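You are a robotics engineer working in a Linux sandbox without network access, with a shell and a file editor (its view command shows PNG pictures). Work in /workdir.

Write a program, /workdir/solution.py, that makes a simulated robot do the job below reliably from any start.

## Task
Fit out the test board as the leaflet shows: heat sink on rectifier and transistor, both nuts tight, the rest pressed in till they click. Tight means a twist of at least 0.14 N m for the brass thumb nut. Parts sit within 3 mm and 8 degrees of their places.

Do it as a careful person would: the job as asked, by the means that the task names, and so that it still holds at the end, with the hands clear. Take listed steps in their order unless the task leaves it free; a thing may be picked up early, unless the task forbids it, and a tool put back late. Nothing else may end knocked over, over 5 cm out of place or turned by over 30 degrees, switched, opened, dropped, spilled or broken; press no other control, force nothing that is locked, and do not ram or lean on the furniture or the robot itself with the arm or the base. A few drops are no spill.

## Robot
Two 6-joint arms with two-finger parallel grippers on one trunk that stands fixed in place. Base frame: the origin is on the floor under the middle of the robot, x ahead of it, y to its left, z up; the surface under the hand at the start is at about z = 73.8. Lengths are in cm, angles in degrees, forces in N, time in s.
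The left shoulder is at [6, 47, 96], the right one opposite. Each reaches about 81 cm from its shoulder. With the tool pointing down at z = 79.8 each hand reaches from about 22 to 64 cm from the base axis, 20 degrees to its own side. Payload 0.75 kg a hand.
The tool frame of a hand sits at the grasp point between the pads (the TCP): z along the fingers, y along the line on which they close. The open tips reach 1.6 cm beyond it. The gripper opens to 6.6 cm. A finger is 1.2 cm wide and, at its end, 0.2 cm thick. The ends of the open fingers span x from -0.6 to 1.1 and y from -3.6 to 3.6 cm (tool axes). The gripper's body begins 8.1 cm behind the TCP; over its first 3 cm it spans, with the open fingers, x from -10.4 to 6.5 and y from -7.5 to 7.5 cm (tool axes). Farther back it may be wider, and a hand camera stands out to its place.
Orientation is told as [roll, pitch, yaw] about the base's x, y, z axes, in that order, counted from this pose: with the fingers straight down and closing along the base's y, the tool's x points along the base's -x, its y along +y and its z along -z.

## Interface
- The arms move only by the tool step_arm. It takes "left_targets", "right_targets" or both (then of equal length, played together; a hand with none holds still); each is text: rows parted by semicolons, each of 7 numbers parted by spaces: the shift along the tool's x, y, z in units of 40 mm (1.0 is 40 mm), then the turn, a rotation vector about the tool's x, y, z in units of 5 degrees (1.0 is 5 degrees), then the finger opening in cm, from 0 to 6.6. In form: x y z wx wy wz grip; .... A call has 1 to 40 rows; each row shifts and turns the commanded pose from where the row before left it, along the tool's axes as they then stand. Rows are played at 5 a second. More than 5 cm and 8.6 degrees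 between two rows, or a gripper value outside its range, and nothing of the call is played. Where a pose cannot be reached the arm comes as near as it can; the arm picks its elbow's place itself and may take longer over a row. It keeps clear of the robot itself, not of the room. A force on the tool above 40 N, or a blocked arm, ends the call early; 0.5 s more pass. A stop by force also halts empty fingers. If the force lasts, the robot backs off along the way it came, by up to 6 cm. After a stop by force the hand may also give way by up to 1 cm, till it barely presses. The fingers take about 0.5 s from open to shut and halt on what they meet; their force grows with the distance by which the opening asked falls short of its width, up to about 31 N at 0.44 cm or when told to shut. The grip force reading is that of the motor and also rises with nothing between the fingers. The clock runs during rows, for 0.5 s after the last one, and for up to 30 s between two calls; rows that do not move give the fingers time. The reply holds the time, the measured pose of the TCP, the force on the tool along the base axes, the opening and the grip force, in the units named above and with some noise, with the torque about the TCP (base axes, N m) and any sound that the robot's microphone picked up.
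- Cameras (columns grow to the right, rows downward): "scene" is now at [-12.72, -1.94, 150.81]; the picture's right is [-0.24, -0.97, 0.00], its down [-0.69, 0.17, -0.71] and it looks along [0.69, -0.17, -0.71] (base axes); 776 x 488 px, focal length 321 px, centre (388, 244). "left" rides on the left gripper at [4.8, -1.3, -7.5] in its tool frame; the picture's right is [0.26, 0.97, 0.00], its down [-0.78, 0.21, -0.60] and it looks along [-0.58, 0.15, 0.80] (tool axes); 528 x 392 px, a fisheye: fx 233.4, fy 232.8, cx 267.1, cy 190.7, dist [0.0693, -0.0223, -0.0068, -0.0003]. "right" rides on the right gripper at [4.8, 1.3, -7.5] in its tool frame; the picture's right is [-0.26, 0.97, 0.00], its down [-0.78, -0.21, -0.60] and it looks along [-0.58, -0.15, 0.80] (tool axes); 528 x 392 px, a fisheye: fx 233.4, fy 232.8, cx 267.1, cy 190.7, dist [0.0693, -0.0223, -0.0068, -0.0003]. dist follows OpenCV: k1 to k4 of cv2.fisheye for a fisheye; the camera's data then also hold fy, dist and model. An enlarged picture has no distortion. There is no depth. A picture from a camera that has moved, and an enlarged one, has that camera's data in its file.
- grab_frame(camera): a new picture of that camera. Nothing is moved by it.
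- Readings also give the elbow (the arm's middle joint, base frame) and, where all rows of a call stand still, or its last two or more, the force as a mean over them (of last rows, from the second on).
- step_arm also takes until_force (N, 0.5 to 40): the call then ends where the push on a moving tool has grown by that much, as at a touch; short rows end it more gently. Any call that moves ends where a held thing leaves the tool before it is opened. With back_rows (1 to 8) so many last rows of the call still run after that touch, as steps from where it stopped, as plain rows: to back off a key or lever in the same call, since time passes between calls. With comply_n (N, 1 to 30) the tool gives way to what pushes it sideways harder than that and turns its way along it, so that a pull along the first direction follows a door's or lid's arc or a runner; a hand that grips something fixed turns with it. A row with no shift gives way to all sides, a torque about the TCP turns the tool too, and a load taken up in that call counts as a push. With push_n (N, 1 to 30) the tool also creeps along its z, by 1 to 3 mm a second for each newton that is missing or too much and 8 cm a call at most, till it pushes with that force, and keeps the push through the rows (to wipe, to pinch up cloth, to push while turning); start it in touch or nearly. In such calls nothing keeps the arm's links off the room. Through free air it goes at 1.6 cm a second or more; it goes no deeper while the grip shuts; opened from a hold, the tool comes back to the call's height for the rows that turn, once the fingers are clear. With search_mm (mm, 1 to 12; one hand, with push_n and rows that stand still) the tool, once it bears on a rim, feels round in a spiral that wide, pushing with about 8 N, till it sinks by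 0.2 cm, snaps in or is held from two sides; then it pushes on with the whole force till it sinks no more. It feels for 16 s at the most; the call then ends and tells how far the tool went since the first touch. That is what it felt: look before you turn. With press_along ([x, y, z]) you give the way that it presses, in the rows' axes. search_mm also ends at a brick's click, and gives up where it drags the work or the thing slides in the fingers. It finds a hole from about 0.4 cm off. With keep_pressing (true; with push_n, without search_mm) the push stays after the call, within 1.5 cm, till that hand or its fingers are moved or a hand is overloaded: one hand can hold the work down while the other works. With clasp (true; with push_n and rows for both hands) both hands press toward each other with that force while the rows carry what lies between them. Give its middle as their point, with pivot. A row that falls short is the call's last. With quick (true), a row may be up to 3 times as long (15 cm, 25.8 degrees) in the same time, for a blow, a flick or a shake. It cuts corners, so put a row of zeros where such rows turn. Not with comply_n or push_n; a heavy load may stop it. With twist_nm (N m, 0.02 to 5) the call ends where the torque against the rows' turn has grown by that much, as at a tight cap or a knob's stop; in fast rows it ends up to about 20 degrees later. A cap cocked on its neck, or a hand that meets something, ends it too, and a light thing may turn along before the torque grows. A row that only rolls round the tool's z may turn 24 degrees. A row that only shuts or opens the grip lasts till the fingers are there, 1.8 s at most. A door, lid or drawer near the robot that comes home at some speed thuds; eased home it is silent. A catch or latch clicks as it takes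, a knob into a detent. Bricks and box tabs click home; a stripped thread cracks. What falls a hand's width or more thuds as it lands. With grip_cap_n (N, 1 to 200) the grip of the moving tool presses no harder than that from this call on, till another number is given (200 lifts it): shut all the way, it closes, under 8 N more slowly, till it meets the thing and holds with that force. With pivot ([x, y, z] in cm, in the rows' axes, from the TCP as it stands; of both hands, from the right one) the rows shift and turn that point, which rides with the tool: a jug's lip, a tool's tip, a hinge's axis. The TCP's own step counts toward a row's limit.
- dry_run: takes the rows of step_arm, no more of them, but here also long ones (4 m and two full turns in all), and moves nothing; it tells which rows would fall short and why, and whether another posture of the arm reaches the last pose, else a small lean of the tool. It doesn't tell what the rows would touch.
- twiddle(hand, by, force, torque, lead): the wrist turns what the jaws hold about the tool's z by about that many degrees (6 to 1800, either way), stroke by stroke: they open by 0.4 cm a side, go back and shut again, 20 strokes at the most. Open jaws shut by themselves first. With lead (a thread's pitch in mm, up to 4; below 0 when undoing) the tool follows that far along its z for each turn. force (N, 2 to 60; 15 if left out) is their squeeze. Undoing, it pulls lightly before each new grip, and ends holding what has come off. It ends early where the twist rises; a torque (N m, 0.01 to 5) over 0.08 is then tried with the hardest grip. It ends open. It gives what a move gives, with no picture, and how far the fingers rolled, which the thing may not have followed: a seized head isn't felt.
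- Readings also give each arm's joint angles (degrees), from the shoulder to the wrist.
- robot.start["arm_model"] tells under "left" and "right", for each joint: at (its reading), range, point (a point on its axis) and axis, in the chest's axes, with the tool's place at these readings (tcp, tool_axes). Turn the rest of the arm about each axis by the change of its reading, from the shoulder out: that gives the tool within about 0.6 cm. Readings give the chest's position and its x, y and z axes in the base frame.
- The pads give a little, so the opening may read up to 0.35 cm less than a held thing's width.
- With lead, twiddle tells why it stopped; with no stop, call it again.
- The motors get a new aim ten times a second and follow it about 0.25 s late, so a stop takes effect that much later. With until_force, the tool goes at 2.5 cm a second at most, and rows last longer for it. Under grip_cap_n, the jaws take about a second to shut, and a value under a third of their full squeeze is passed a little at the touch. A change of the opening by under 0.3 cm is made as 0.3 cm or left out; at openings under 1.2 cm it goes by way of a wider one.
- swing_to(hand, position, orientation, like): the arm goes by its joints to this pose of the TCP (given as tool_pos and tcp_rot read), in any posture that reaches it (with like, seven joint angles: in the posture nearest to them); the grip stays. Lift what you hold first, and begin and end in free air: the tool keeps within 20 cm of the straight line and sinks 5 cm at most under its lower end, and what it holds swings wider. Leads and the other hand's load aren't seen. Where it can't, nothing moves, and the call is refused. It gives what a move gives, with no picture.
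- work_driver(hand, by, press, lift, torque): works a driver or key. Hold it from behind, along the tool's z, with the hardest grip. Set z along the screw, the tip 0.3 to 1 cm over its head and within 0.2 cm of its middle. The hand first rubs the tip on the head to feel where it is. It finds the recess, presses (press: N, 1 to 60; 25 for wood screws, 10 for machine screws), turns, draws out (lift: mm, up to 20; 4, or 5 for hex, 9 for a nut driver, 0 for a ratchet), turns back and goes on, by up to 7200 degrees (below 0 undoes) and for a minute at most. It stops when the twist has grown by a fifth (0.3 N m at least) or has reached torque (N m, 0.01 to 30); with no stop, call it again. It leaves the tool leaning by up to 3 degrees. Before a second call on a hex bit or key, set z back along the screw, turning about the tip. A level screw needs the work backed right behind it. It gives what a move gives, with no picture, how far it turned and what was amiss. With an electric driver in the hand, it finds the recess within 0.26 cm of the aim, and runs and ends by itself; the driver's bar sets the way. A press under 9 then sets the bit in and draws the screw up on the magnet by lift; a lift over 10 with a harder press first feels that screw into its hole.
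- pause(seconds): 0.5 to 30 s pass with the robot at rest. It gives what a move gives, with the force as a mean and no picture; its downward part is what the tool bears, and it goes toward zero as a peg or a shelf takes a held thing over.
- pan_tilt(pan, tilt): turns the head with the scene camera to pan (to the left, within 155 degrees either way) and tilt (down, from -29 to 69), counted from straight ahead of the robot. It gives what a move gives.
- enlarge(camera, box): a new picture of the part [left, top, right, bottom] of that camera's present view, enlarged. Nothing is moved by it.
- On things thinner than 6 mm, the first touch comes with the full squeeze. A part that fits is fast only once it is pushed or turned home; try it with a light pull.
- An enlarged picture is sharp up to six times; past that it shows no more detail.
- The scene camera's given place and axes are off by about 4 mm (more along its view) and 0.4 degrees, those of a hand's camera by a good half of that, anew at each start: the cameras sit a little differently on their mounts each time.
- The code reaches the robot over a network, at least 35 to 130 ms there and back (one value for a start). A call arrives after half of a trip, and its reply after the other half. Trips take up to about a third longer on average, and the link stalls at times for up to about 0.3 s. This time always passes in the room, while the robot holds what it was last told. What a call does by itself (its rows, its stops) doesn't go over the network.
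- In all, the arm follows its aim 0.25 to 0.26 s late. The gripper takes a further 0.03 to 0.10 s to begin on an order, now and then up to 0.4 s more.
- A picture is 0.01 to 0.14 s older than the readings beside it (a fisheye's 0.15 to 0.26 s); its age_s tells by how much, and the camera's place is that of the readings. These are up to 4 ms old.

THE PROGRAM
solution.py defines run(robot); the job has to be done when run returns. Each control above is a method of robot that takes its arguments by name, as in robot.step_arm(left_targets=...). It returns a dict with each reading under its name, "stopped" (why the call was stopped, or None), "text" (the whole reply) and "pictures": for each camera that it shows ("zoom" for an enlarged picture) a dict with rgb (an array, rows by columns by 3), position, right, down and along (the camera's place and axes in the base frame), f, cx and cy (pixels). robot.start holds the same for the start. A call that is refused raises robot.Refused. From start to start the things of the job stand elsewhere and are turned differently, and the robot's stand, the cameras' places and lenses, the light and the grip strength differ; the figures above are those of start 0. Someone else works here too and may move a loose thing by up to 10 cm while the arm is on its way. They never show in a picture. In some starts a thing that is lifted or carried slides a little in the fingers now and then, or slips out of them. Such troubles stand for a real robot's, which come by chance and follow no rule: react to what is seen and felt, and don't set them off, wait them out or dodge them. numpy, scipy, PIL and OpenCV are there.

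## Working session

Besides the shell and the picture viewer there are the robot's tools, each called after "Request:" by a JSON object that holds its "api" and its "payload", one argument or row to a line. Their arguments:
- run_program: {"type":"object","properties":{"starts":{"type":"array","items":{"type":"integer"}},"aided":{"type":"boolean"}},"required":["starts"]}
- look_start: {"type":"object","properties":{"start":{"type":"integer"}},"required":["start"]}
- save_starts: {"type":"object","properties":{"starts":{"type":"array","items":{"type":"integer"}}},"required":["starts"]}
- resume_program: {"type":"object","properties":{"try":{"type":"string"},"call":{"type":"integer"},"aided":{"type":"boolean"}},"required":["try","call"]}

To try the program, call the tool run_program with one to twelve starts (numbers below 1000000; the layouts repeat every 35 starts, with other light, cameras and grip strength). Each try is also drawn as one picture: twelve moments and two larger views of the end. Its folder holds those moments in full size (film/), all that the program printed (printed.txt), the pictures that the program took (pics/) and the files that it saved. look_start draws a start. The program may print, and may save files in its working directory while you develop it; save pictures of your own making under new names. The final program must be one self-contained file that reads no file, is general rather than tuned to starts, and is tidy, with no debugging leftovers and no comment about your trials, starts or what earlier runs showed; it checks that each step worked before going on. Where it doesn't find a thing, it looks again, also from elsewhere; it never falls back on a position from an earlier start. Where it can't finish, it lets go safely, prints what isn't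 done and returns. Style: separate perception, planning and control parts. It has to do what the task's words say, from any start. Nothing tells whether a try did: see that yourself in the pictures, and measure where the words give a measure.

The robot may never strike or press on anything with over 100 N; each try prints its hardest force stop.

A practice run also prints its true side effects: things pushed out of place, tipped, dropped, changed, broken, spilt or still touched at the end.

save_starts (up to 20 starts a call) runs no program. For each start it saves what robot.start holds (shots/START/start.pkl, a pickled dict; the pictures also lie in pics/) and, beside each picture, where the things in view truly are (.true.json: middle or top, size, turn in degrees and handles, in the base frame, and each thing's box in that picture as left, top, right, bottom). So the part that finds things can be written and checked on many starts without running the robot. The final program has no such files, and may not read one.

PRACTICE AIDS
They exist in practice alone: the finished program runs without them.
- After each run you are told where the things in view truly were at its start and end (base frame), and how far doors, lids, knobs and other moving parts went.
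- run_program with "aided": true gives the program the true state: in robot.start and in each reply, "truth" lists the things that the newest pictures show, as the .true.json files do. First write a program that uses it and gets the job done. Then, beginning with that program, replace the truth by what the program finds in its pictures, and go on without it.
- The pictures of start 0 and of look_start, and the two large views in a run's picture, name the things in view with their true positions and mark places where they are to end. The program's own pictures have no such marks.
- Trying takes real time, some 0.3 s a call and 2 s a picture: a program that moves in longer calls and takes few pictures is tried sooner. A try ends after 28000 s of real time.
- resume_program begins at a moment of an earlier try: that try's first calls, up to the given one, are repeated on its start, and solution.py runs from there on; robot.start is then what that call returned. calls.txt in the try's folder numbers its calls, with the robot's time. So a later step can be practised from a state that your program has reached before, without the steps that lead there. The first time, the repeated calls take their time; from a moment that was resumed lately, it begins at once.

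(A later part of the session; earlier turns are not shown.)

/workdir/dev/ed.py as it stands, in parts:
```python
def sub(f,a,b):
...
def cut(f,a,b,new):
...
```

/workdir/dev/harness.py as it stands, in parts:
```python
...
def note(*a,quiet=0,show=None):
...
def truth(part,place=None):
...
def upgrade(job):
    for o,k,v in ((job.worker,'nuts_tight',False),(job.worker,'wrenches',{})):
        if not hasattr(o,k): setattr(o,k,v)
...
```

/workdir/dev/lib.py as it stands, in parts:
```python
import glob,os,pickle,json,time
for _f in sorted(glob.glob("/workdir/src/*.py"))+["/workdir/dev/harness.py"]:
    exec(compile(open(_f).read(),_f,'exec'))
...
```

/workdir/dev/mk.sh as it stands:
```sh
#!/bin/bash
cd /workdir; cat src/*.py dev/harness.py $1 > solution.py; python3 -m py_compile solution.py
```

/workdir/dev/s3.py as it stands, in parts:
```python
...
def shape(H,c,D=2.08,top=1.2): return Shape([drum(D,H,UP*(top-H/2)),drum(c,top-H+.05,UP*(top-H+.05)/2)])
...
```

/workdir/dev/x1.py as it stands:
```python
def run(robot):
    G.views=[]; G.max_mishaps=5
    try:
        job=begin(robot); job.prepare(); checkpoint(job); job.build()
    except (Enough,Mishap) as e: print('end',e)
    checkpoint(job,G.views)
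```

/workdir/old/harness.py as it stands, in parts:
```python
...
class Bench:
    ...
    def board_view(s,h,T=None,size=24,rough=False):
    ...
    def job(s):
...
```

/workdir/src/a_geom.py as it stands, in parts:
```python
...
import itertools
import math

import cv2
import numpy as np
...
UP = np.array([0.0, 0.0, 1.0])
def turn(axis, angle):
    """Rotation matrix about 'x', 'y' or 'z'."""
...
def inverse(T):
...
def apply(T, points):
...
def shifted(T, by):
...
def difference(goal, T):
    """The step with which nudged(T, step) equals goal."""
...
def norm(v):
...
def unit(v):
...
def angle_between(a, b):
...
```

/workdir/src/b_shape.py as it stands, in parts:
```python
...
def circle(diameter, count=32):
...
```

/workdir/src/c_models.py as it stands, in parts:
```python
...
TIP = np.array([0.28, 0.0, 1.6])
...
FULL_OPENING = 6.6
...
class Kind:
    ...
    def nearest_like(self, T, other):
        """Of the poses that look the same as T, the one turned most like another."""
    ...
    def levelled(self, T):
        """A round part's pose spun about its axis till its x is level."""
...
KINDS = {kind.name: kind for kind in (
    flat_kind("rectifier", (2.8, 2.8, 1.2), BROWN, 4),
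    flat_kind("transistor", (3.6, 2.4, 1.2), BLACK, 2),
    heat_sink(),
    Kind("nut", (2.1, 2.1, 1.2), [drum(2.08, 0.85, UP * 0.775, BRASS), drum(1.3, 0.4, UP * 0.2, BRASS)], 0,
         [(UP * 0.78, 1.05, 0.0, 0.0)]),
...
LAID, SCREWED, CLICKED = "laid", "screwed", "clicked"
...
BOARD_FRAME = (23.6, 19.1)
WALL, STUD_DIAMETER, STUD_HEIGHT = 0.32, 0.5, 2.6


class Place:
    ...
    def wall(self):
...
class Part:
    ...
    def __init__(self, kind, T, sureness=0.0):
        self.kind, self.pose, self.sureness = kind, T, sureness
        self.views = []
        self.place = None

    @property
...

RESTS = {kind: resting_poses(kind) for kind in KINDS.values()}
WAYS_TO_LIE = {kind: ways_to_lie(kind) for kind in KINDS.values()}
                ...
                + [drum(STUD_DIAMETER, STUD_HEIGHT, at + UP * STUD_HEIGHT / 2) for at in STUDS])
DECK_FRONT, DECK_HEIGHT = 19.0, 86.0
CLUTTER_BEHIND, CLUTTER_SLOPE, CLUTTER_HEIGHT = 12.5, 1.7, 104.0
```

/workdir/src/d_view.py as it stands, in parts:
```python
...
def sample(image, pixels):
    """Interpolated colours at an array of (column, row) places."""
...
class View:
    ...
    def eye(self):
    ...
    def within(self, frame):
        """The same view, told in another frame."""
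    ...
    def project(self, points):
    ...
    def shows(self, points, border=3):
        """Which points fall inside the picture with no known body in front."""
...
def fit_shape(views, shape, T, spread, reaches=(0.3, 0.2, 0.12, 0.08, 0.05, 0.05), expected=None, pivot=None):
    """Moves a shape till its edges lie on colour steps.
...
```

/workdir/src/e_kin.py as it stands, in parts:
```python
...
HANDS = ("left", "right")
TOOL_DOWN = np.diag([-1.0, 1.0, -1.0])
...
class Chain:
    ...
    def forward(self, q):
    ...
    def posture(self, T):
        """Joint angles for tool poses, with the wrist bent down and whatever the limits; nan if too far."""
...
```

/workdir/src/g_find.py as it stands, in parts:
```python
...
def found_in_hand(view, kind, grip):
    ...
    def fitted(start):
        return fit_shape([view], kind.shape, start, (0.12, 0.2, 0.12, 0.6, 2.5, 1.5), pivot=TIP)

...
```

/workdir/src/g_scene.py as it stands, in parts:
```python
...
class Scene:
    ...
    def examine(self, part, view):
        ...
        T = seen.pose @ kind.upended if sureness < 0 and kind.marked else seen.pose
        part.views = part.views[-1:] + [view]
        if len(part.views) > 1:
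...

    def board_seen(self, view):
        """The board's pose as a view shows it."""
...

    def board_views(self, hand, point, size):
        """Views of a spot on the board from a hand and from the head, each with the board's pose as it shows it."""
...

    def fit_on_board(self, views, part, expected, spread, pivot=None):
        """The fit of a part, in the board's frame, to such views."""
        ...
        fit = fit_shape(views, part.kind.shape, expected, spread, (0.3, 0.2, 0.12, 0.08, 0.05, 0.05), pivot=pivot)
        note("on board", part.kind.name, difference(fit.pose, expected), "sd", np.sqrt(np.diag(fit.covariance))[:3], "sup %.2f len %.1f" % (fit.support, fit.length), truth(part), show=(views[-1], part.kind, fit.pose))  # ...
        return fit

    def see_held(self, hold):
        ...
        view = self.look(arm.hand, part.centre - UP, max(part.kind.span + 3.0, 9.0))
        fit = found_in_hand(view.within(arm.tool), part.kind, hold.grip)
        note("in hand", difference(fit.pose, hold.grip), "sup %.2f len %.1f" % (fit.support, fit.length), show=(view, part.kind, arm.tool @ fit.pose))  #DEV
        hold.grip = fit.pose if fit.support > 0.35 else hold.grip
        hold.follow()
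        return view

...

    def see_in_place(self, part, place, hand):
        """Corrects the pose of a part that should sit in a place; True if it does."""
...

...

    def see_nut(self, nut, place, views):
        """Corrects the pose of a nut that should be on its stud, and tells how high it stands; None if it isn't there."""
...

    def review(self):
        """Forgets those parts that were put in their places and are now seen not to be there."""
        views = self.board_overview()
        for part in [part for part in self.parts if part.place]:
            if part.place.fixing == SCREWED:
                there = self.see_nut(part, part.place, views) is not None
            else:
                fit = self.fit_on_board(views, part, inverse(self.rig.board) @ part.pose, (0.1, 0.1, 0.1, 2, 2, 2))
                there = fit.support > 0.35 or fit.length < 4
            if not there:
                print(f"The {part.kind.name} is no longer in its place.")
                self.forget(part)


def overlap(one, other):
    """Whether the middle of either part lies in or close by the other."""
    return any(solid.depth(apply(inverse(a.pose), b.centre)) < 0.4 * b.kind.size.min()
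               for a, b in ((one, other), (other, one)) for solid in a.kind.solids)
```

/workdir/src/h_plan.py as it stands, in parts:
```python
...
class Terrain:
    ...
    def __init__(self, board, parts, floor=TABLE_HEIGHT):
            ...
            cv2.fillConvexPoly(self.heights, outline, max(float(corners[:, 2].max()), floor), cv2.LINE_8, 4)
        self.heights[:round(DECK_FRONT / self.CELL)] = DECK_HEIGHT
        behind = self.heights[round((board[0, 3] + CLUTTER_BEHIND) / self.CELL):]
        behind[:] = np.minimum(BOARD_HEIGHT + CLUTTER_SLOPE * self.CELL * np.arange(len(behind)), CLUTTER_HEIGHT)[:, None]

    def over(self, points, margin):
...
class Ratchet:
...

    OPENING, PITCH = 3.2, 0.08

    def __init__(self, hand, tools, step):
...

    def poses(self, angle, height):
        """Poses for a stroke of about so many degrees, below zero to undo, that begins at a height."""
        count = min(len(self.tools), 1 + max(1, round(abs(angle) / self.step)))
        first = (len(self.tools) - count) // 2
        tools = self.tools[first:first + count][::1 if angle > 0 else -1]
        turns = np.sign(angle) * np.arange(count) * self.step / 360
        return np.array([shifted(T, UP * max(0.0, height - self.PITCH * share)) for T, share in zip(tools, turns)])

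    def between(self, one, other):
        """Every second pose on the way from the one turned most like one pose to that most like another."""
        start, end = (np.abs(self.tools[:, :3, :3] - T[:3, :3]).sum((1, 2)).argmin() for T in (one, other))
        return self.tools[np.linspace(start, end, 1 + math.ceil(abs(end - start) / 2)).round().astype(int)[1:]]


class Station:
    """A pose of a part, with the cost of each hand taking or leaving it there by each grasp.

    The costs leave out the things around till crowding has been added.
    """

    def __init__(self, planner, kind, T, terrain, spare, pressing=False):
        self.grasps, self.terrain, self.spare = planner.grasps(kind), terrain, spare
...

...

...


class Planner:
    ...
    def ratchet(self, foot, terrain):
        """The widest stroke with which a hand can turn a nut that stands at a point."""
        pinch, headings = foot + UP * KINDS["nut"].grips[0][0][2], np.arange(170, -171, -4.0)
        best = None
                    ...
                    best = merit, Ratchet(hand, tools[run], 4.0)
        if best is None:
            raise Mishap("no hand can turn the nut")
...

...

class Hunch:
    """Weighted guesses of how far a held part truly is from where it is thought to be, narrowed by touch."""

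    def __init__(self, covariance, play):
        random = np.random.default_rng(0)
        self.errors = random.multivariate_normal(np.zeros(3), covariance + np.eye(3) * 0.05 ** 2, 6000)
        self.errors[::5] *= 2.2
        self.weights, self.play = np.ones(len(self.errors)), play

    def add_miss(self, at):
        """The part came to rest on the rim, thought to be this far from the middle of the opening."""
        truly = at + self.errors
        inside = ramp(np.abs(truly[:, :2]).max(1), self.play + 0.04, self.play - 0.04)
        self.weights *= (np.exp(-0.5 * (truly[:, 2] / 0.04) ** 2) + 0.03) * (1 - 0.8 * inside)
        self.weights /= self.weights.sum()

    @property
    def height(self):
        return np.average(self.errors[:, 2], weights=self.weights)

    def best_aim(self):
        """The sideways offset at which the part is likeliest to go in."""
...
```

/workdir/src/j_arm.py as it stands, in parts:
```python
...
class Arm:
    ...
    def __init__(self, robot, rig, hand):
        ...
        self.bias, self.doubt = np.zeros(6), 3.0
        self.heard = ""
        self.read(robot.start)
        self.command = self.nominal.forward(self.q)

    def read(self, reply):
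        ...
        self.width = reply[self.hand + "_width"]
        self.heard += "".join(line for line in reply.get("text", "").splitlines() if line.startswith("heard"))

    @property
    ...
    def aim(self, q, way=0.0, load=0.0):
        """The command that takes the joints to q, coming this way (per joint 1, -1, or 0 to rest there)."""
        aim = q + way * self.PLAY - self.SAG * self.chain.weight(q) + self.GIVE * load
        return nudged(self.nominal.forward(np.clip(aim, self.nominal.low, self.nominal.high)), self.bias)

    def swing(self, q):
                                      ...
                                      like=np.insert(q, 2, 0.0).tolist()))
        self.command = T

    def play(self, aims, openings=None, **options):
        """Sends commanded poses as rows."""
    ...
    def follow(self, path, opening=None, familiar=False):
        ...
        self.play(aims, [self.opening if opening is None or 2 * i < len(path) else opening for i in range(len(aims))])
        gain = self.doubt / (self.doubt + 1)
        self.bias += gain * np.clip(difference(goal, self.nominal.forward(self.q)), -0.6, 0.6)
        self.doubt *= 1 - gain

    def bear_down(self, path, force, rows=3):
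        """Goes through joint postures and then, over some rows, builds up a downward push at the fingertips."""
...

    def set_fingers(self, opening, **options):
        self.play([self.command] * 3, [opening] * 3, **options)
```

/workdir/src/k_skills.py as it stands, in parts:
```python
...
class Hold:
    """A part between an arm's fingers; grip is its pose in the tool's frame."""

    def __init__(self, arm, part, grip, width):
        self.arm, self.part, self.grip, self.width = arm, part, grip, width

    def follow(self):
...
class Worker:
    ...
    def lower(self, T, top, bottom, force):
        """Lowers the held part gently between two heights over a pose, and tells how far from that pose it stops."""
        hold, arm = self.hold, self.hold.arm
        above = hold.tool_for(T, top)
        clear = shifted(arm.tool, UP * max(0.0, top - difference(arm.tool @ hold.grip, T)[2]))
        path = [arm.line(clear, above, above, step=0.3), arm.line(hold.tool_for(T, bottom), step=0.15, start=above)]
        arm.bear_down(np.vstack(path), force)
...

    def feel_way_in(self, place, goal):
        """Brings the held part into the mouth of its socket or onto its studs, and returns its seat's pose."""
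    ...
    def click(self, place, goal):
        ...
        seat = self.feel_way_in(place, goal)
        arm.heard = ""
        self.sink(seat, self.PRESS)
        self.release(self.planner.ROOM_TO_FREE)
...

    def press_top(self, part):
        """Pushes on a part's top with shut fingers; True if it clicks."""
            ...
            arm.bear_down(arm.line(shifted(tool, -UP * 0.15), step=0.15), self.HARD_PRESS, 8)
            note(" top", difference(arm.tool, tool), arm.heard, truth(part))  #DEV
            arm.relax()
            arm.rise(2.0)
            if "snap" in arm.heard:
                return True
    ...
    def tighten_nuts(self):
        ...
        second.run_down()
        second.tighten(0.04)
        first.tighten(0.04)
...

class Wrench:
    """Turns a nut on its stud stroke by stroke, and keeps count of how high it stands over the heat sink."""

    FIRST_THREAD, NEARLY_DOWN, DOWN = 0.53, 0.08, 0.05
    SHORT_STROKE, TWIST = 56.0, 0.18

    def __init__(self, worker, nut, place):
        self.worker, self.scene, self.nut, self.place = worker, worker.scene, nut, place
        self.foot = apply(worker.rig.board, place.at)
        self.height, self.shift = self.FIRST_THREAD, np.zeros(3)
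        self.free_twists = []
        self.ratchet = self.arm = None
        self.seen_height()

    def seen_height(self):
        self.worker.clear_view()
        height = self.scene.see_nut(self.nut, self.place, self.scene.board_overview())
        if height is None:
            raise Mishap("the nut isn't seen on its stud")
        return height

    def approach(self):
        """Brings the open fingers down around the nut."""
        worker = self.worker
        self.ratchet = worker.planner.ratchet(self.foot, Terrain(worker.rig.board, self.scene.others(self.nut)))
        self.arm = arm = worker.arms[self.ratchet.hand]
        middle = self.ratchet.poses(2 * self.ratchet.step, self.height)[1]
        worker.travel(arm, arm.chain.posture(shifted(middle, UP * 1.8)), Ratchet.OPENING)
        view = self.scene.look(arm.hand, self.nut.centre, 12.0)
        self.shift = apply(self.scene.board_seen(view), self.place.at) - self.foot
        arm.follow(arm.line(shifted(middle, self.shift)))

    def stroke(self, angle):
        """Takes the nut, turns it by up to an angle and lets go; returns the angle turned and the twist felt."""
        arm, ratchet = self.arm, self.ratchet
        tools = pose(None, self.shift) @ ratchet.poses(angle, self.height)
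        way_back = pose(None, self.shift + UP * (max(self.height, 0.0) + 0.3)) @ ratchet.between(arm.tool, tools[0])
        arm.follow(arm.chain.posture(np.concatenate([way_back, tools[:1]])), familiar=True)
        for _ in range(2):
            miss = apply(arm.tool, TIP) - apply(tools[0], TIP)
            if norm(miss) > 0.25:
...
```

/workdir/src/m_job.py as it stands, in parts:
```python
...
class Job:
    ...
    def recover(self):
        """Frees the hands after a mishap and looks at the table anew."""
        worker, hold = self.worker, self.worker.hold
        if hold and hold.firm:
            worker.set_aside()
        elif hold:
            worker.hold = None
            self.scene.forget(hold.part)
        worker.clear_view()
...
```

View /workdir/pics/m.png

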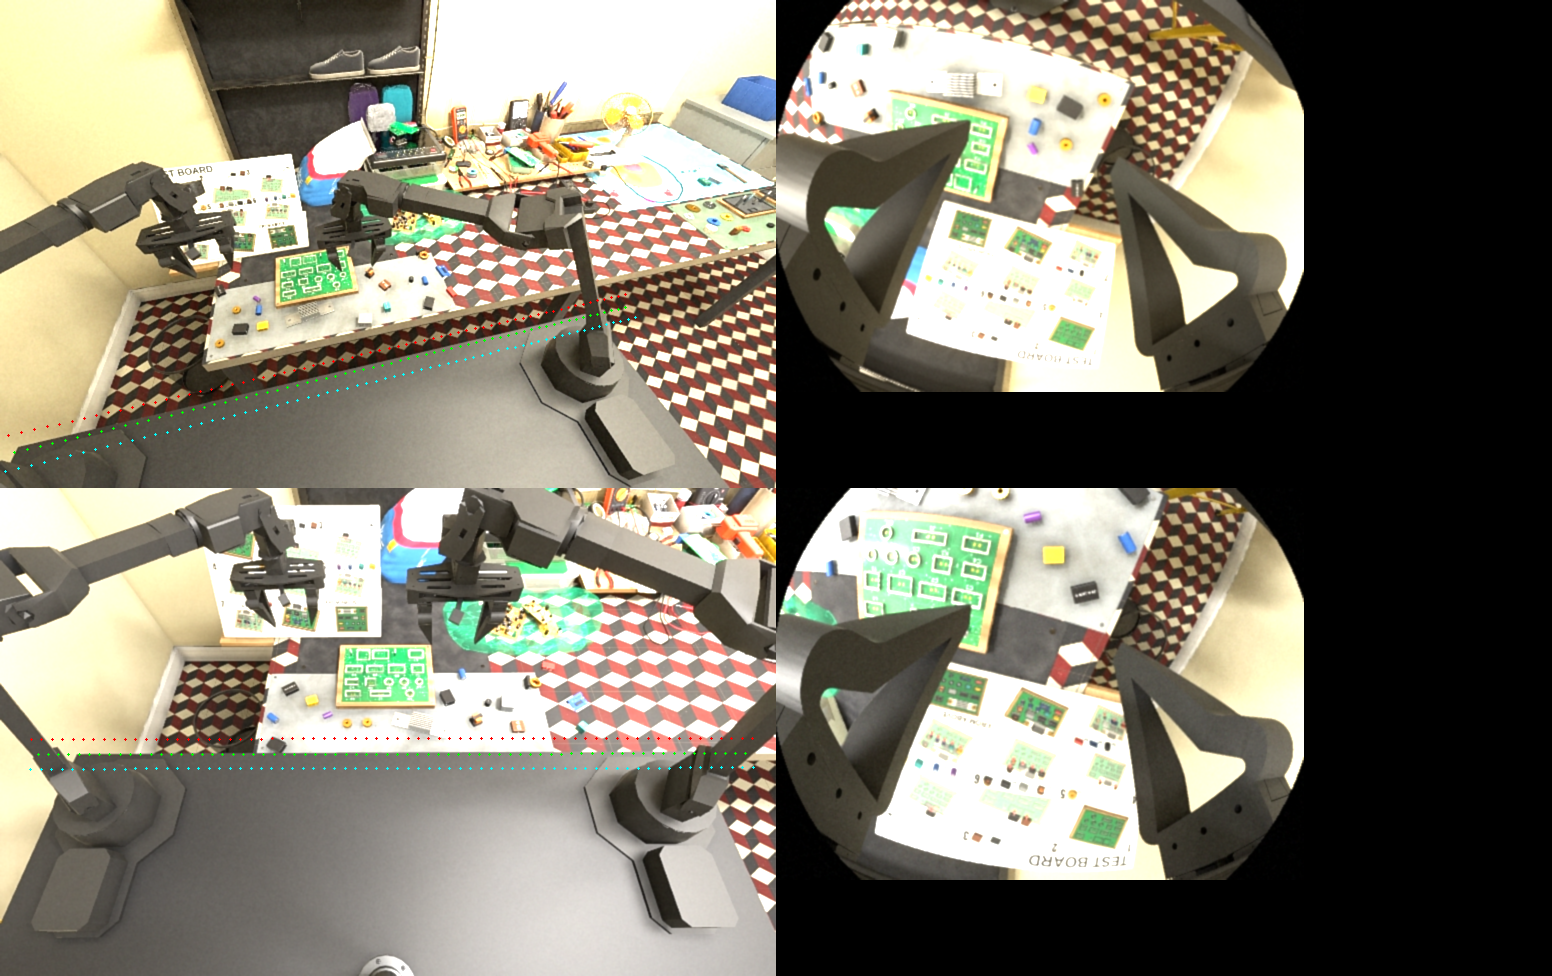

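```bash
cd /workdir; python3 - <<'E'
exec(open('dev/ed.py').read())
# deck
sub('c_models.py','DECK_FRONT, DECK_HEIGHT = 19.0, 86.0','DECK_FRONT, DECK_HEIGHT = 17.4, 83.6\nPEDESTAL_FRONT, PEDESTAL_SIDE, PEDESTAL_HEIGHT = 15.0, 37.0, 92.0')
sub('h_plan.py','''        self.heights[:round(DECK_FRONT / self.CELL)] = DECK_HEIGHT
''','''        self.heights[:round(DECK_FRONT / self.CELL)] = DECK_HEIGHT
        ys = self.LOW[1] + self.CELL * np.arange(self.heights.shape[1])
        self.heights[:round(PEDESTAL_FRONT / self.CELL), np.abs(ys) > PEDESTAL_SIDE] = PEDESTAL_HEIGHT
''')
# flat prior
sub('c_models.py','''        self.views = []
        self.place = None
''','''        self.views, self.leaning = [], False
        self.place = None
''')
sub('c_models.py','''RESTS = {kind: resting''','''def laid_flat(kind, T):
    """A pose turned about the part's middle into the nearest way to rest on a level top."""
    T = kind.levelled(T)
    up = max(((rest @ alike)[2, :3] for rest in RESTS[kind] for alike in kind.alike), key=lambda up: up @ T[2, :3])
    rot = Rotation.align_vectors([UP], [T[:3, :3] @ up])[0].as_matrix() @ T[:3, :3]
    return pose(rot, apply(T, kind.middle) - rot @ kind.middle)


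RESTS = {kind: resting''')
cut('g_scene.py','''        part.views = part.views[-1:] + [view]''','''    def board_seen''','''        flat = fit_shape([view], kind.shape, laid_flat(kind, T), (0.3, 0.3, 0.15, 0.3, 0.3, 3), (0.2, 0.12, 0.08, 0.05),
                         pivot=seen.centre)
        part.leaning = flat.support < seen.support - 0.07 or part.leaning and bool(part.views)
        note("  flat", "%.2f" % flat.support, "tilt %.1f" % norm(difference(laid_flat(kind, T), kind.levelled(T))[3:]), part.leaning, truth(part), quiet=1)  #DEV
        T, tilt = (T, 3.0) if part.leaning else (flat.pose, 0.2)
        part.views = part.views[-1:] + [view]
        if len(part.views) > 1:
            T = fit_shape(part.views, kind.shape, T, (1, 1, 0.25, tilt, tilt, 8), (0.3, 0.2, 0.12, 0.08),
                          pivot=seen.centre).pose
            T = fit_shape([view], kind.shape, T, (0.08, 0.08, 0.08, tilt / 4, tilt / 4, 0.7), (0.12, 0.08, 0.05),
                          pivot=seen.centre).pose
        part.pose, part.sureness = kind.levelled(T), abs(sureness)

''')
# in hand
sub('g_find.py','(0.12, 0.2, 0.12, 0.6, 2.5, 1.5)','(0.12, 0.2, 0.12, 0.6, 1.8, 1.2)')
cut('g_scene.py','''        fit = found_in_hand(view.within''','''        hold.follow()
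        return view''','''        fit = found_in_hand(view.within(arm.tool), part.kind, hold.first_grip)
        change = difference(fit.pose, hold.first_grip)
        note("in hand", change, "sup %.2f len %.1f" % (fit.support, fit.length), show=(view, part.kind, arm.tool @ fit.pose))  #DEV
        if fit.support > 0.35:
            hold.grip = fit.pose
            if norm(change[:3]) > 0.3 or norm(change[3:]) > 3:
                hold.first_grip = fit.pose
''')
sub('k_skills.py','''    """A part between an arm's fingers; grip is its pose in the tool's frame."""''','''    """A part between an arm's fingers; grip is its pose in the tool's frame, first_grip that since it last slid."""''')
sub('k_skills.py','''        self.arm, self.part, self.grip, self.width = arm, part, grip, width
''','''        self.arm, self.part, self.width = arm, part, width
        self.grip = self.first_grip = grip
''')
# verification
cut('g_scene.py','    def board_views(self, hand','    def fit_on_board','''    def board_view(self, camera, point, size):
        """A view of a spot on the board, with the board's pose as it shows it."""
        view = self.look(camera, point, size)
        return view, self.board_seen(view)

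    def board_overview(self):
        return self.board_view("scene", self.rig.board[:3, 3] + UP, 21.0)

''')
cut('g_scene.py','    def see_in_place','    def see_nut','''    def see_in_place(self, part, place, views):
        """Corrects the pose of a part that should sit in a place; True if it does and rests on no wall."""
        kind = part.kind
        seated = kind.nearest_like(place.pose, inverse(self.rig.board) @ part.pose)
        guesses = [seated]
        for side in np.vstack([np.eye(3)[:2], -np.eye(3)[:2]]) if place.wall_height else ():
            length = np.abs(side) @ kind.size
            guesses += turned(shifted(seated, 0.25 * side), place.at - side * length / 2, np.cross(side, UP),
                              [math.degrees(place.wall_height / length)])
        fits = [self.fit_on_board(views, part, guess, (0.12, 0.12, 0.1, 2, 2, 3)) for guess in guesses]
        fit = max(fits, key=lambda fit: fit.support + 0.04 * (fit is fits[0]))
        part.pose = self.rig.board @ fit.pose
        miss = norm(apply(fit.pose, kind.middle) - apply(seated, kind.middle))
        note("in place?", kind.name, fits.index(fit), np.array([f.support for f in fits]), difference(fit.pose, seated), truth(part))  #DEV
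        return fit.support > 0.45 and miss < 0.28 and angle_between(fit.pose[:3, 2], UP) < 4.0

''')
sub('g_scene.py','truth(part), show=(views[-1], part.kind, fit.pose))','truth(part), show=(views[-1], part.kind, fit.pose) if pivot is not None else None, quiet=pivot is None)')
sub('g_scene.py','note("on board",','note("on board" if pivot is not None else "  board part",')
cut('g_scene.py','    def review(self)','def overlap','''    def review(self):
        """Forgets those parts that were put in their places and are now seen not to be there."""
        views = [self.board_overview()]
        placed = [part for part in self.parts if part.place]
        last_step = max((part.place.step for part in placed), default=0)
        for part in placed:
            if part.place.fixing == SCREWED:
                there = self.see_nut(part, part.place, views) is not None
            elif part.place.fixing == LAID:
                there = part.place.step < last_step or self.see_in_place(part, part.place, views)
            else:
                fit = self.fit_on_board(views, part, inverse(self.rig.board) @ part.pose, (0.1, 0.1, 0.1, 2, 2, 2))
                there = fit.support > 0.35 or fit.length < 4
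            if not there:
                print(f"The {part.kind.name} is no longer in its place.")
                self.forget(part)

    def see_flutes(self, nut, hand):
        """The angle at which the flutes of a nut stand, as a complex number that goes round once for each flute."""
        view = self.look(hand, nut.centre, 4.0)
        T = fit_shape([view], nut.kind.shape, nut.pose, (0.2, 0.2, 0.1, 0.3, 0.3, 0.1)).pose
        ring = circle(2.08, 360)
        flank = np.array([T[:3, 3] + ring + UP * height for height in np.arange(0.6, 1.1, 0.1)])
        facing = (unit(view.eye - flank[-1]) * unit(ring)).sum(1) > 0.12
        facing &= view.shows(flank[0]) & view.shows(flank[-1])
        tones = np.log(sample(view.image, view.project(flank)) + 25.0).mean(0)
        steps = np.linalg.norm(np.roll(tones, 1, 0) - np.roll(tones, -1, 0), axis=1)[facing]
        steps = steps / (steps + np.median(steps) * 2 + 1e-6) if len(steps) else steps
        waves = ((ring[facing] @ (1, 1j, 0)) / 1.04) ** FLUTES
        return (steps - steps.sum() / max(len(steps), 1)) @ waves


''')
sub('c_models.py','WALL, STUD_DIAMETER, STUD_HEIGHT = 0.32, 0.5, 2.6','WALL, STUD_DIAMETER, STUD_HEIGHT = 0.32, 0.5, 2.6\nPITCH, FLUTES = 0.08, 16')
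# arm
sub('j_arm.py','''        self.heard = ""
''','''        self.play_of_joints = self.PLAY.copy()
        self.sounds, self.astray = [], False
''')
sub('j_arm.py','''        self.heard += "".join(line for line in reply.get("text", "").splitlines() if line.startswith("heard"))
''','''        self.sounds += re.findall("snap|pop", "".join(re.findall("heard.*", reply.get("text", ""))))
''')
sub('a_geom.py','import math\n','import math\nimport re\n')
sub('j_arm.py','way * self.PLAY','way * self.play_of_joints')
sub('j_arm.py','''        self.command = T

''','''        self.command, self.astray = T, False

''')
sub('j_arm.py','''                self.command = self.nominal.forward(self.q)
                raise''','''                self.command, self.astray = self.nominal.forward(self.q), True
                raise''')
sub('j_arm.py','''        gain = self.doubt / (self.doubt + 1)
''','''        self.learn_play(*self.nominal.posture(np.array(aims[-2:]))[:, 0])
        gain = self.doubt / (self.doubt + 1)
''')
sub('j_arm.py','''    def bear_down''','''    def learn_play(self, leading, resting):
        """Learns the waist's play from how far it stayed behind the last command that led it."""
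        if abs(leading - resting) > 0.05:
            behind = np.clip(np.sign(leading - resting) * (leading - self.q[0]), 0.1, 0.5)
            self.play_of_joints[0] += 0.08 * (behind - self.play_of_joints[0])

    def bear_down''')
sub('j_arm.py','''    def set_fingers''','''    def regain(self):
        """After a stop, whose commanded pose isn't told, rises into free air and takes up a known one."""
        if self.astray:
            self.rise(4.0)
            self.swing(self.chain.posture(shifted(self.tool, UP)))

    def set_fingers''')
# plan
sub('h_plan.py','    OPENING, PITCH = 3.2, 0.08\n','    OPENING = 3.2\n')
sub('h_plan.py','height - self.PITCH * share','height - PITCH * share')
cut('h_plan.py','        pinch, headings = foot','        if best is None:','''        pinch, step = foot + UP * KINDS["nut"].grips[0][0][2], 360 / FLUTES / 8
        best = None
        for hand, lean in itertools.product(HANDS, range(0, 61, 3)):
            chain = self.rig.chains[hand]
            outward = math.degrees(math.atan2(*(foot - chain.shoulder)[1::-1]))
            rots = [turn("z", outward + heading) @ turn("y", -lean) @ TOOL_DOWN for heading in np.arange(170, -171, -step)]
            tools = np.array([pose(rot, pinch + 0.15 * rot[:, 2] - rot @ TIP) for rot in rots])
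            q = chain.posture(tools)
            pace = np.abs(np.gradient(q, axis=0)).max(1) / step
            good = (chain.room(q) > 1.0) & (pace < 6)
            good[good] = terrain.crowding(tools[good], Ratchet.OPENING) < 0.5
            for usable, run in itertools.groupby(range(len(tools)), lambda i: good[i]):
                run = list(run)
                merit = min(step * (len(run) - 1), 240.0) - 0.2 * lean - 3 * pace[run].max()
                if usable and len(run) > 4 and (best is None or merit > best[0]):
                    best = merit, Ratchet(hand, tools[run], step)
''')
cut('h_plan.py','class Hunch',None,'''class Hunch:
    """Weighted guesses of how far a held part truly is from where it is thought to be, narrowed by touch."""

    PLAY = 0.11

    def __init__(self, covariance):
        random = np.random.default_rng(0)
        self.errors = random.multivariate_normal(np.zeros(2), covariance[:2, :2] + np.eye(2) * 0.07 ** 2, 2000)
        self.errors[::5] *= 2.2
        self.weights = np.ones(len(self.errors))

    def add_miss(self, at):
        """The part came to rest on the rim, thought to be this far from the middle of the opening."""
        self.weights *= 1 - 0.85 * ramp(np.abs(at[:2] + self.errors).max(1), self.PLAY + 0.05, self.PLAY - 0.03)

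    def best_aim(self):
        """The sideways offset at which the part is likeliest to go in."""
        aims = grid(0.6, 0.04)
        across = np.linalg.norm(aims[:, None, :2] + self.errors, axis=2)
        return aims[(np.exp(-0.5 * (across / self.PLAY) ** 2) @ self.weights).argmax()]
''')
# skills
cut('k_skills.py','    def feel_way_in','    def press_top','''    def touch_rim(self, seat, entry):
        """Sets the held part down beside the opening; tells its height there, and how far it drifted on the way."""
        aside = 0.45 * unit(self.hold.arm.tool[:3, 1] * (1, 1, 0))
        for level in entry - np.array([0.0, 0.2, 0.4]):
            off = self.lower(shifted(seat, aside), level + 0.45, level - 0.2, self.TOUCH)
            note(" rim", aside[:2], "->", off[:2], "z %.2f" % (off[2] - entry), truth(self.hold.part))  #DEV
            if off[2] > level - 0.22:
                return off[2], off * (0.4, 0.4, 0)
        raise Mishap(f"the {self.hold.part.kind.name} meets nothing at its place")

    def feel_way_in(self, place, goal):
        """Brings the held part into the mouth of its socket or onto its studs, and returns its seat's pose."""
        hold, arm = self.hold, self.hold.arm
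        seat = self.rig.board @ goal
        self.carry(seat, place.entry + 1.6)
        enough = min(0.33, 0.75 * place.entry)
        for _ in range(4):
            arm.follow(arm.line(shifted(arm.tool, UP * 0.3), hold.tool_for(seat, place.entry + 0.6)))
            hold.follow()
            fit = self.scene.see_over_board(hold)
            frame = hold.part.pose @ inverse(fit.pose)
            seat = frame @ goal
            hunch = Hunch(frame[:3, :3] @ fit.covariance[:3, :3] @ frame[:3, :3].T)
            rim, drift = self.touch_rim(seat, place.entry)
            for count in range(6):
                aim = hunch.best_aim()
                above = shifted(seat, aim - drift)
                off = self.lower(above, rim + 0.4, rim - 0.12, self.TOUCH) + aim - drift
                note(" peck", aim[:2], "->", off[:2], "drop %.2f" % (rim - off[2]), difference(hold.part.pose, seat)[3:], truth(hold.part, place))  #DEV
                if 0.12 < rim - off[2] < enough:
                    arm.bear_down(arm.line(hold.tool_for(above, rim - 0.45), step=0.15), self.TOUCH)
                    hold.follow()
                    off = difference(hold.part.pose, seat)[:3]
                    note("  on", off[:2], "drop %.2f" % (rim - off[2]), truth(hold.part, place))  #DEV
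                    enough = max(0.17, enough - 0.04 * (count > 0))
                if rim - off[2] > enough:
                    return shifted(seat, off * (1, 1, 0) + UP * (rim - place.entry))
                hunch.add_miss(off)
                rim = max(rim, off[2] - 0.12)
                drift += (off - aim) * (1, 1, 0) / (count + 3)
        raise Mishap(f"the {hold.part.kind.name} didn't go into its place")

    def sink(self, seat, force):
        """Pushes the held part on down to its seat, and tells how high over that it stays."""
        hold, arm = self.hold, self.hold.arm
        arm.bear_down(arm.line(hold.tool_for(seat, -0.05), step=0.15), force, 3 + round(force / 5))
        hold.follow()
        note(" sink", force, difference(hold.part.pose, seat), arm.sounds, truth(hold.part))  #DEV
        return difference(hold.part.pose, seat)[2]

    def check_seat(self, part, place, hand):
        """Looks from a hand, and then from the head with the arms out of the way, whether a part is in its place."""
        views = [self.scene.board_view(hand, part.centre, part.kind.span + 7.0)]
        self.clear_view()
        if not self.scene.see_in_place(part, place, views + [self.scene.board_overview()]):
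            raise Mishap(f"the {part.kind.name} isn't seen in its place")

    def lay(self, place, goal):
        part, arm = self.hold.part, self.hold.arm
        for _ in range(3):
            if self.sink(self.feel_way_in(place, goal), self.TOUCH) < 0.22:
                break
            arm.rise(place.entry + 0.5)
        else:
            raise Mishap(f"the {part.kind.name} doesn't lie flat")
        self.release(self.planner.ROOM_TO_FREE)
        self.check_seat(part, place, arm.hand)

    def click(self, place, goal):
        part, arm = self.hold.part, self.hold.arm
        arm.sounds = []
        for attempt in range(2):
            if attempt:
                arm.rise(place.entry + 0.5)
            self.sink(self.feel_way_in(place, goal), self.PRESS)
            arm.relax()
            if arm.sounds[-1:] == ["snap"]:
                break
        self.release(self.planner.ROOM_TO_FREE)
        if arm.sounds[-1:] == ["snap"]:
            part.pose = self.rig.board @ goal
        else:
            self.check_seat(part, place, arm.hand)
            if not self.press_top(part):
                raise Mishap(f"the {part.kind.name} didn't click")

''')
sub('k_skills.py','''            arm.heard = ""
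            arm.bear_down''','''            arm.sounds = []
            arm.bear_down''')
sub('k_skills.py','arm.heard, truth(part))','arm.sounds, truth(part))')
sub('k_skills.py','if "snap" in arm.heard:','if "snap" in arm.sounds:')
sub('k_skills.py','''        hold, arm = self.hold, self.hold.arm
        arm.relax()
        hold.follow()
        arm.set_fingers''','''        hold, arm = self.hold, self.hold.arm
        arm.relax()
        hold.follow()
        arm.set_fingers''')
cut('k_skills.py','        second.tighten(0.04)','class Wrench','''        second.tighten(3)
        first.tighten(3)
        second.tighten(5)
        self.nuts_tight = True


''')
cut('k_skills.py','class Wrench',None,'''class Wrench:
    """Turns a nut on its stud stroke by stroke, and keeps count of how high it stands over the heat sink."""

    FIRST_THREAD, NEARLY_DOWN, DOWN = 0.53, 0.08, 0.05
    TWIST = 0.18

    def __init__(self, worker, nut, place):
        self.worker, self.scene, self.nut, self.place = worker, worker.scene, nut, place
        self.foot = apply(worker.rig.board, place.at)
        self.height, self.shift = self.FIRST_THREAD, np.zeros(3)
        self.stalls = 0
        self.ratchet = self.arm = None
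        self.seen_height()

    def seen_height(self):
        self.worker.clear_view()
        height = self.scene.see_nut(self.nut, self.place, [self.scene.board_overview()])
        note("nut height", height, self.height, truth(self.nut))  #DEV
        if height is None:
            raise Mishap("the nut isn't seen on its stud")
        return height

    def approach(self):
        """Brings the open fingers down around the nut."""
        worker = self.worker
        self.ratchet = worker.planner.ratchet(self.foot, Terrain(worker.rig.board, self.scene.others(self.nut)))
        self.arm = arm = worker.arms[self.ratchet.hand]
        middle = self.ratchet.poses(2 * self.ratchet.step, self.height)[1]
        worker.travel(arm, arm.chain.posture(shifted(middle, UP * 1.8)), Ratchet.OPENING)
        self.shift = apply(self.scene.board_view(arm.hand, self.nut.centre, 12.0)[1], self.place.at) - self.foot
        arm.follow(arm.line(shifted(middle, self.shift + UP * 0.5)))

    def stroke(self, angle):
        """Takes the nut, turns it by up to an angle and lets go."""
        arm, ratchet = self.arm, self.ratchet
        tools = pose(None, self.shift) @ ratchet.poses(angle, self.height)
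        way_back = pose(None, self.shift + UP * (max(self.height, 0.0) + 0.3)) @ ratchet.between(arm.tool, tools[0])
        arm.follow(paced(arm.chain.posture(np.concatenate([way_back, tools[:1]]))), familiar=True)
        for _ in range(3):
            miss = apply(arm.tool, TIP) - apply(tools[0], TIP)
            if norm(miss) < 0.25:
                break
            arm.follow(arm.line(shifted(tools[0], UP * 0.4), tools[0]))
        path = paced(arm.chain.posture(tools))
        push, twist = 2.0 * (self.height > self.FIRST_THREAD - PITCH), self.TWIST * (self.height < self.DOWN)
        path = np.vstack([path, path[-1]])
        aims = arm.aims(path, [arm.chain.torques(q, push, twist) for q in path])
        arm.set_fingers(0.0)
        if abs(arm.width - self.nut.kind.size[0]) > 0.55:
            arm.set_fingers(Ratchet.OPENING)
            raise Mishap("the fingers don't find the nut on its stud")
        self.stalls += self.height < self.DOWN
        arm.play(aims)
        note("stroke", "miss", miss, "end", difference(arm.tool, tools[-1])[[0, 1, 2, 5]], "w", arm.width, "Mz", arm.reply[arm.hand + "_moment"][2], "h %.3f" % self.height, (truth(self.nut) or "")[15:])  #DEV
        arm.set_fingers(Ratchet.OPENING)
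        self.height -= PITCH * ratchet.step * (len(tools) - 1) / 360

    def run_down(self):
        """Turns the nut down till it is seen to be just short of the heat sink."""
        for _ in range(4):
            if self.height < self.NEARLY_DOWN + 0.01:
                return
            self.approach()
            while self.height > self.NEARLY_DOWN + 0.005:
                self.stroke((self.height - self.NEARLY_DOWN) / PITCH * 360)
            self.arm.rise(2.5)
            seen = self.seen_height()
            self.height = seen - 0.05 if seen > self.NEARLY_DOWN + 0.15 else self.height
        raise Mishap("the nut doesn't run down its stud")

    def tighten(self, stalls):
        """Turns the nut on till it has withstood the hardest grip in so many strokes in a row.

        Each stroke ends half a flute on, so the flutes show whether the nut has followed.
        """
        if self.stalls >= stalls:
            return
        self.approach()
        flute = 360 / FLUTES
        angle = flute * (min(2, math.floor(self.ratchet.stroke / flute - 0.49)) + 0.5)
        before = self.scene.see_flutes(self.nut, self.arm.hand)
        while self.stalls < stalls:
            if self.height < -0.3:
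                raise Mishap("the nut doesn't get tight")
            self.stroke(angle)
            after = self.scene.see_flutes(self.nut, self.arm.hand)
            note("flutes", angle, "%.1f" % (np.degrees(np.angle(after * np.conj(before))) / FLUTES), "%.1f" % abs(after), (truth(self.nut) or "")[5:])  #DEV
            if abs(np.angle(after * np.conj(before))) > 0.9:
                self.stalls = 0
            before = after
        self.arm.rise(2.5)
''')
cut('h_plan.py','    def poses(self, angle','class Station','''    def poses(self, angle, height):
        """Poses for a stroke of about so many degrees that begins at a height."""
        count = min(len(self.tools), 1 + max(1, round(angle / self.step)))
        first = (len(self.tools) - count) // 2
        return np.array([shifted(T, UP * max(0.0, height - PITCH * i * self.step / 360))
                         for i, T in enumerate(self.tools[first:first + count])])

    def between(self, one, other):
        """The poses from the one turned most like one pose back to that most like another."""
        start, end = (np.abs(self.tools[:, :3, :3] - T[:3, :3]).sum((1, 2)).argmin() for T in (one, other))
        return self.tools[np.linspace(start, end, 1 + abs(end - start)).round().astype(int)]


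def paced(path):
    """Every so many postures of a fine path, so that no joint has to hurry from one to the next."""
    effort = np.r_[0.0, np.cumsum((np.abs(np.diff(path, axis=0)) / (4, 3, 3, 7, 7, 8)).max(1))]
    marks = np.linspace(0, effort[-1], 1 + max(1, math.ceil(effort[-1])))[1:]
    return np.column_stack([np.interp(marks, effort, angles) for angles in path.T])


''')
sub('m_job.py','''        worker, hold = self.worker, self.worker.hold
        if hold and hold.firm:''','''        worker, hold = self.worker, self.worker.hold
        for arm in self.arms.values():
            if arm.astray and not (hold and hold.firm):
                arm.set_fingers(max(arm.width + 1.0, Ratchet.OPENING) if arm.width < 5.5 else FULL_OPENING)
            arm.regain()
        if hold and hold.firm:''')
sub('dev/harness.py',"    for o,k,v in ((job.worker,'nuts_tight',False),(job.worker,'wrenches',{})):","    for o,k,v in [(p,'leaning',False) for p in job.scene.parts]+[(a,k,v) for a in job.arms.values() for k,v in (('sounds',[]),('astray',False),('play_of_joints',Arm.PLAY.copy()))]:")
E
grep -n "heard\|board_views\|Ratchet.PITCH" src/*.py | cut -c1-150; cat dev/r5.py | head -40
```

```text
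src/h_plan.py:178:    def board_views(self, hand):
src/j_arm.py:31:        self.sounds += re.findall("snap|pop", "".join(re.findall("heard.*", reply.get("text", ""))))
src/m_job.py:30:            for q in self.planner.board_views(hand):
exec(open('/workdir/dev/lib.py').read())
import sys
os.chdir('/tmp'); out=[]
def note(*a,**k): out.append(' '.join(map(str,a[2:])))
for s in map(int,sys.argv[1:]):
    st=pickle.load(open(f'/workdir/shots/{s}/start.pkl','rb')); rig=Rig(st)
    rig.first_guess=search_board(rig.view(st['pictures']['scene'],'scene'),pose(turn('z',-90),[52,5,BOARD_HEIGHT]),(20,14),range(-9,10,3))
    tr={}
    for c in ('scene','left','right'):
        for x in json.load(open(f'/workdir/shots/{s}/pics/000_{c}.true.json'))['things']: tr[x['name'],tuple(x['centre'])]=x
    parts=[Part(*true_pose(x)) for x in tr.values() if x['name'] in NAMES]
    for p in parts: p.pose=p.kind.levelled(p.pose)
    pl=Planner(rig); print(s,rig.board[:3,3]); todo=list(PLACES)
    while todo:
        t=time.time(); place=pl.next_place([p for p in todo if p.step==todo[0].step],[p for p in parts if p.place]); todo.remove(place); t1=time.time()-t
        c=[p for p in parts if p.kind is place.kind and not p.place]; goal=rig.board@place.pose
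        if not c: parts.append(Part(place.kind,goal)); parts[-1].place=place; continue
        p=c[0]; out.clear(); t=time.time()
        for n in range(4):
            try: x=pl.first_transfer(p,goal,[o for o in parts if o is not p])
            except Mishap: out.append('NONE'); break
            p.pose=x.end
            if x.final: break
        p.pose=goal; p.place=place
        print('  ',place.kind.name[:9].ljust(9),'%.1f+%.1fs'%(t1,time.time()-t),' | '.join(out))
```

```bash
cd /workdir && ls src dev runs | head -120 && wc -l src/*.py && bash dev/mk.sh dev/x1.py && python3 -m py_compile solution.py && echo ok
```

```text
dev:
base0.py
bfit.pkl
board.pkl
crop.py
devarm.py
dims.py
e1.py
e10.py
e11.py
e12.py
e13.py
e14.py
e2.py
e3.py
e4.py
e5.py
e6.py
e7.py
e8.py
e9.py
ed.py
f1.pkl
f1.py
f2.py
f3.py
harness.py
lg.sh
lib.py
mk.sh
mont.py
obs.pkl
ov.py
partfits.pkl
pf_choke.pkl
pf_contr.pkl
pf_heat .pkl
pf_trans.pkl
pv.py
q1.py
q2.py
q3.py
q4.py
q5.py
q6.py
q7.py
r1.py
r2.py
r3.py
r4.py
r5.py
r6.py
r7.py
r8.py
r9.py
recal.py
rig0.pkl
rig12.pkl
rig5.pkl
s1.py
s2.py
s3.py
s4.py
s5.py
s6.py
st.sh
v1.py
walls.py
x1.py
x2.py
x3.py
x4.py
x5.py
x6.py
x7.py

runs:
002_start1
003_start0
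004_start0
005_start0
006_start0
006_start12
006_start5
007_start0
008_start0
009_start5
010_start5
011_start5
012_start0
012_start1
012_start10
012_start11
012_start14
012_start16
012_start2
012_start3
012_start7
012_start8
013_start14
014_start14
015_start14
016_start14
017_start14
018_start14
019_start14
020_start14
021_start14
022_start14
023_start14
024_start14
025_start14
025_start2
026_start14
027_start14
028_start14
029_start14
030_start14
031_start14
032_start2
    90 src/a_geom.py
   116 src/b_shape.py
   268 src/c_models.py
   182 src/d_view.py
   117 src/e_kin.py
   121 src/f_rig.py
   226 src/g_find.py
   264 src/g_scene.py
   365 src/h_plan.py
   140 src/j_arm.py
   384 src/k_skills.py
   119 src/m_job.py
  2392 total
ok
```

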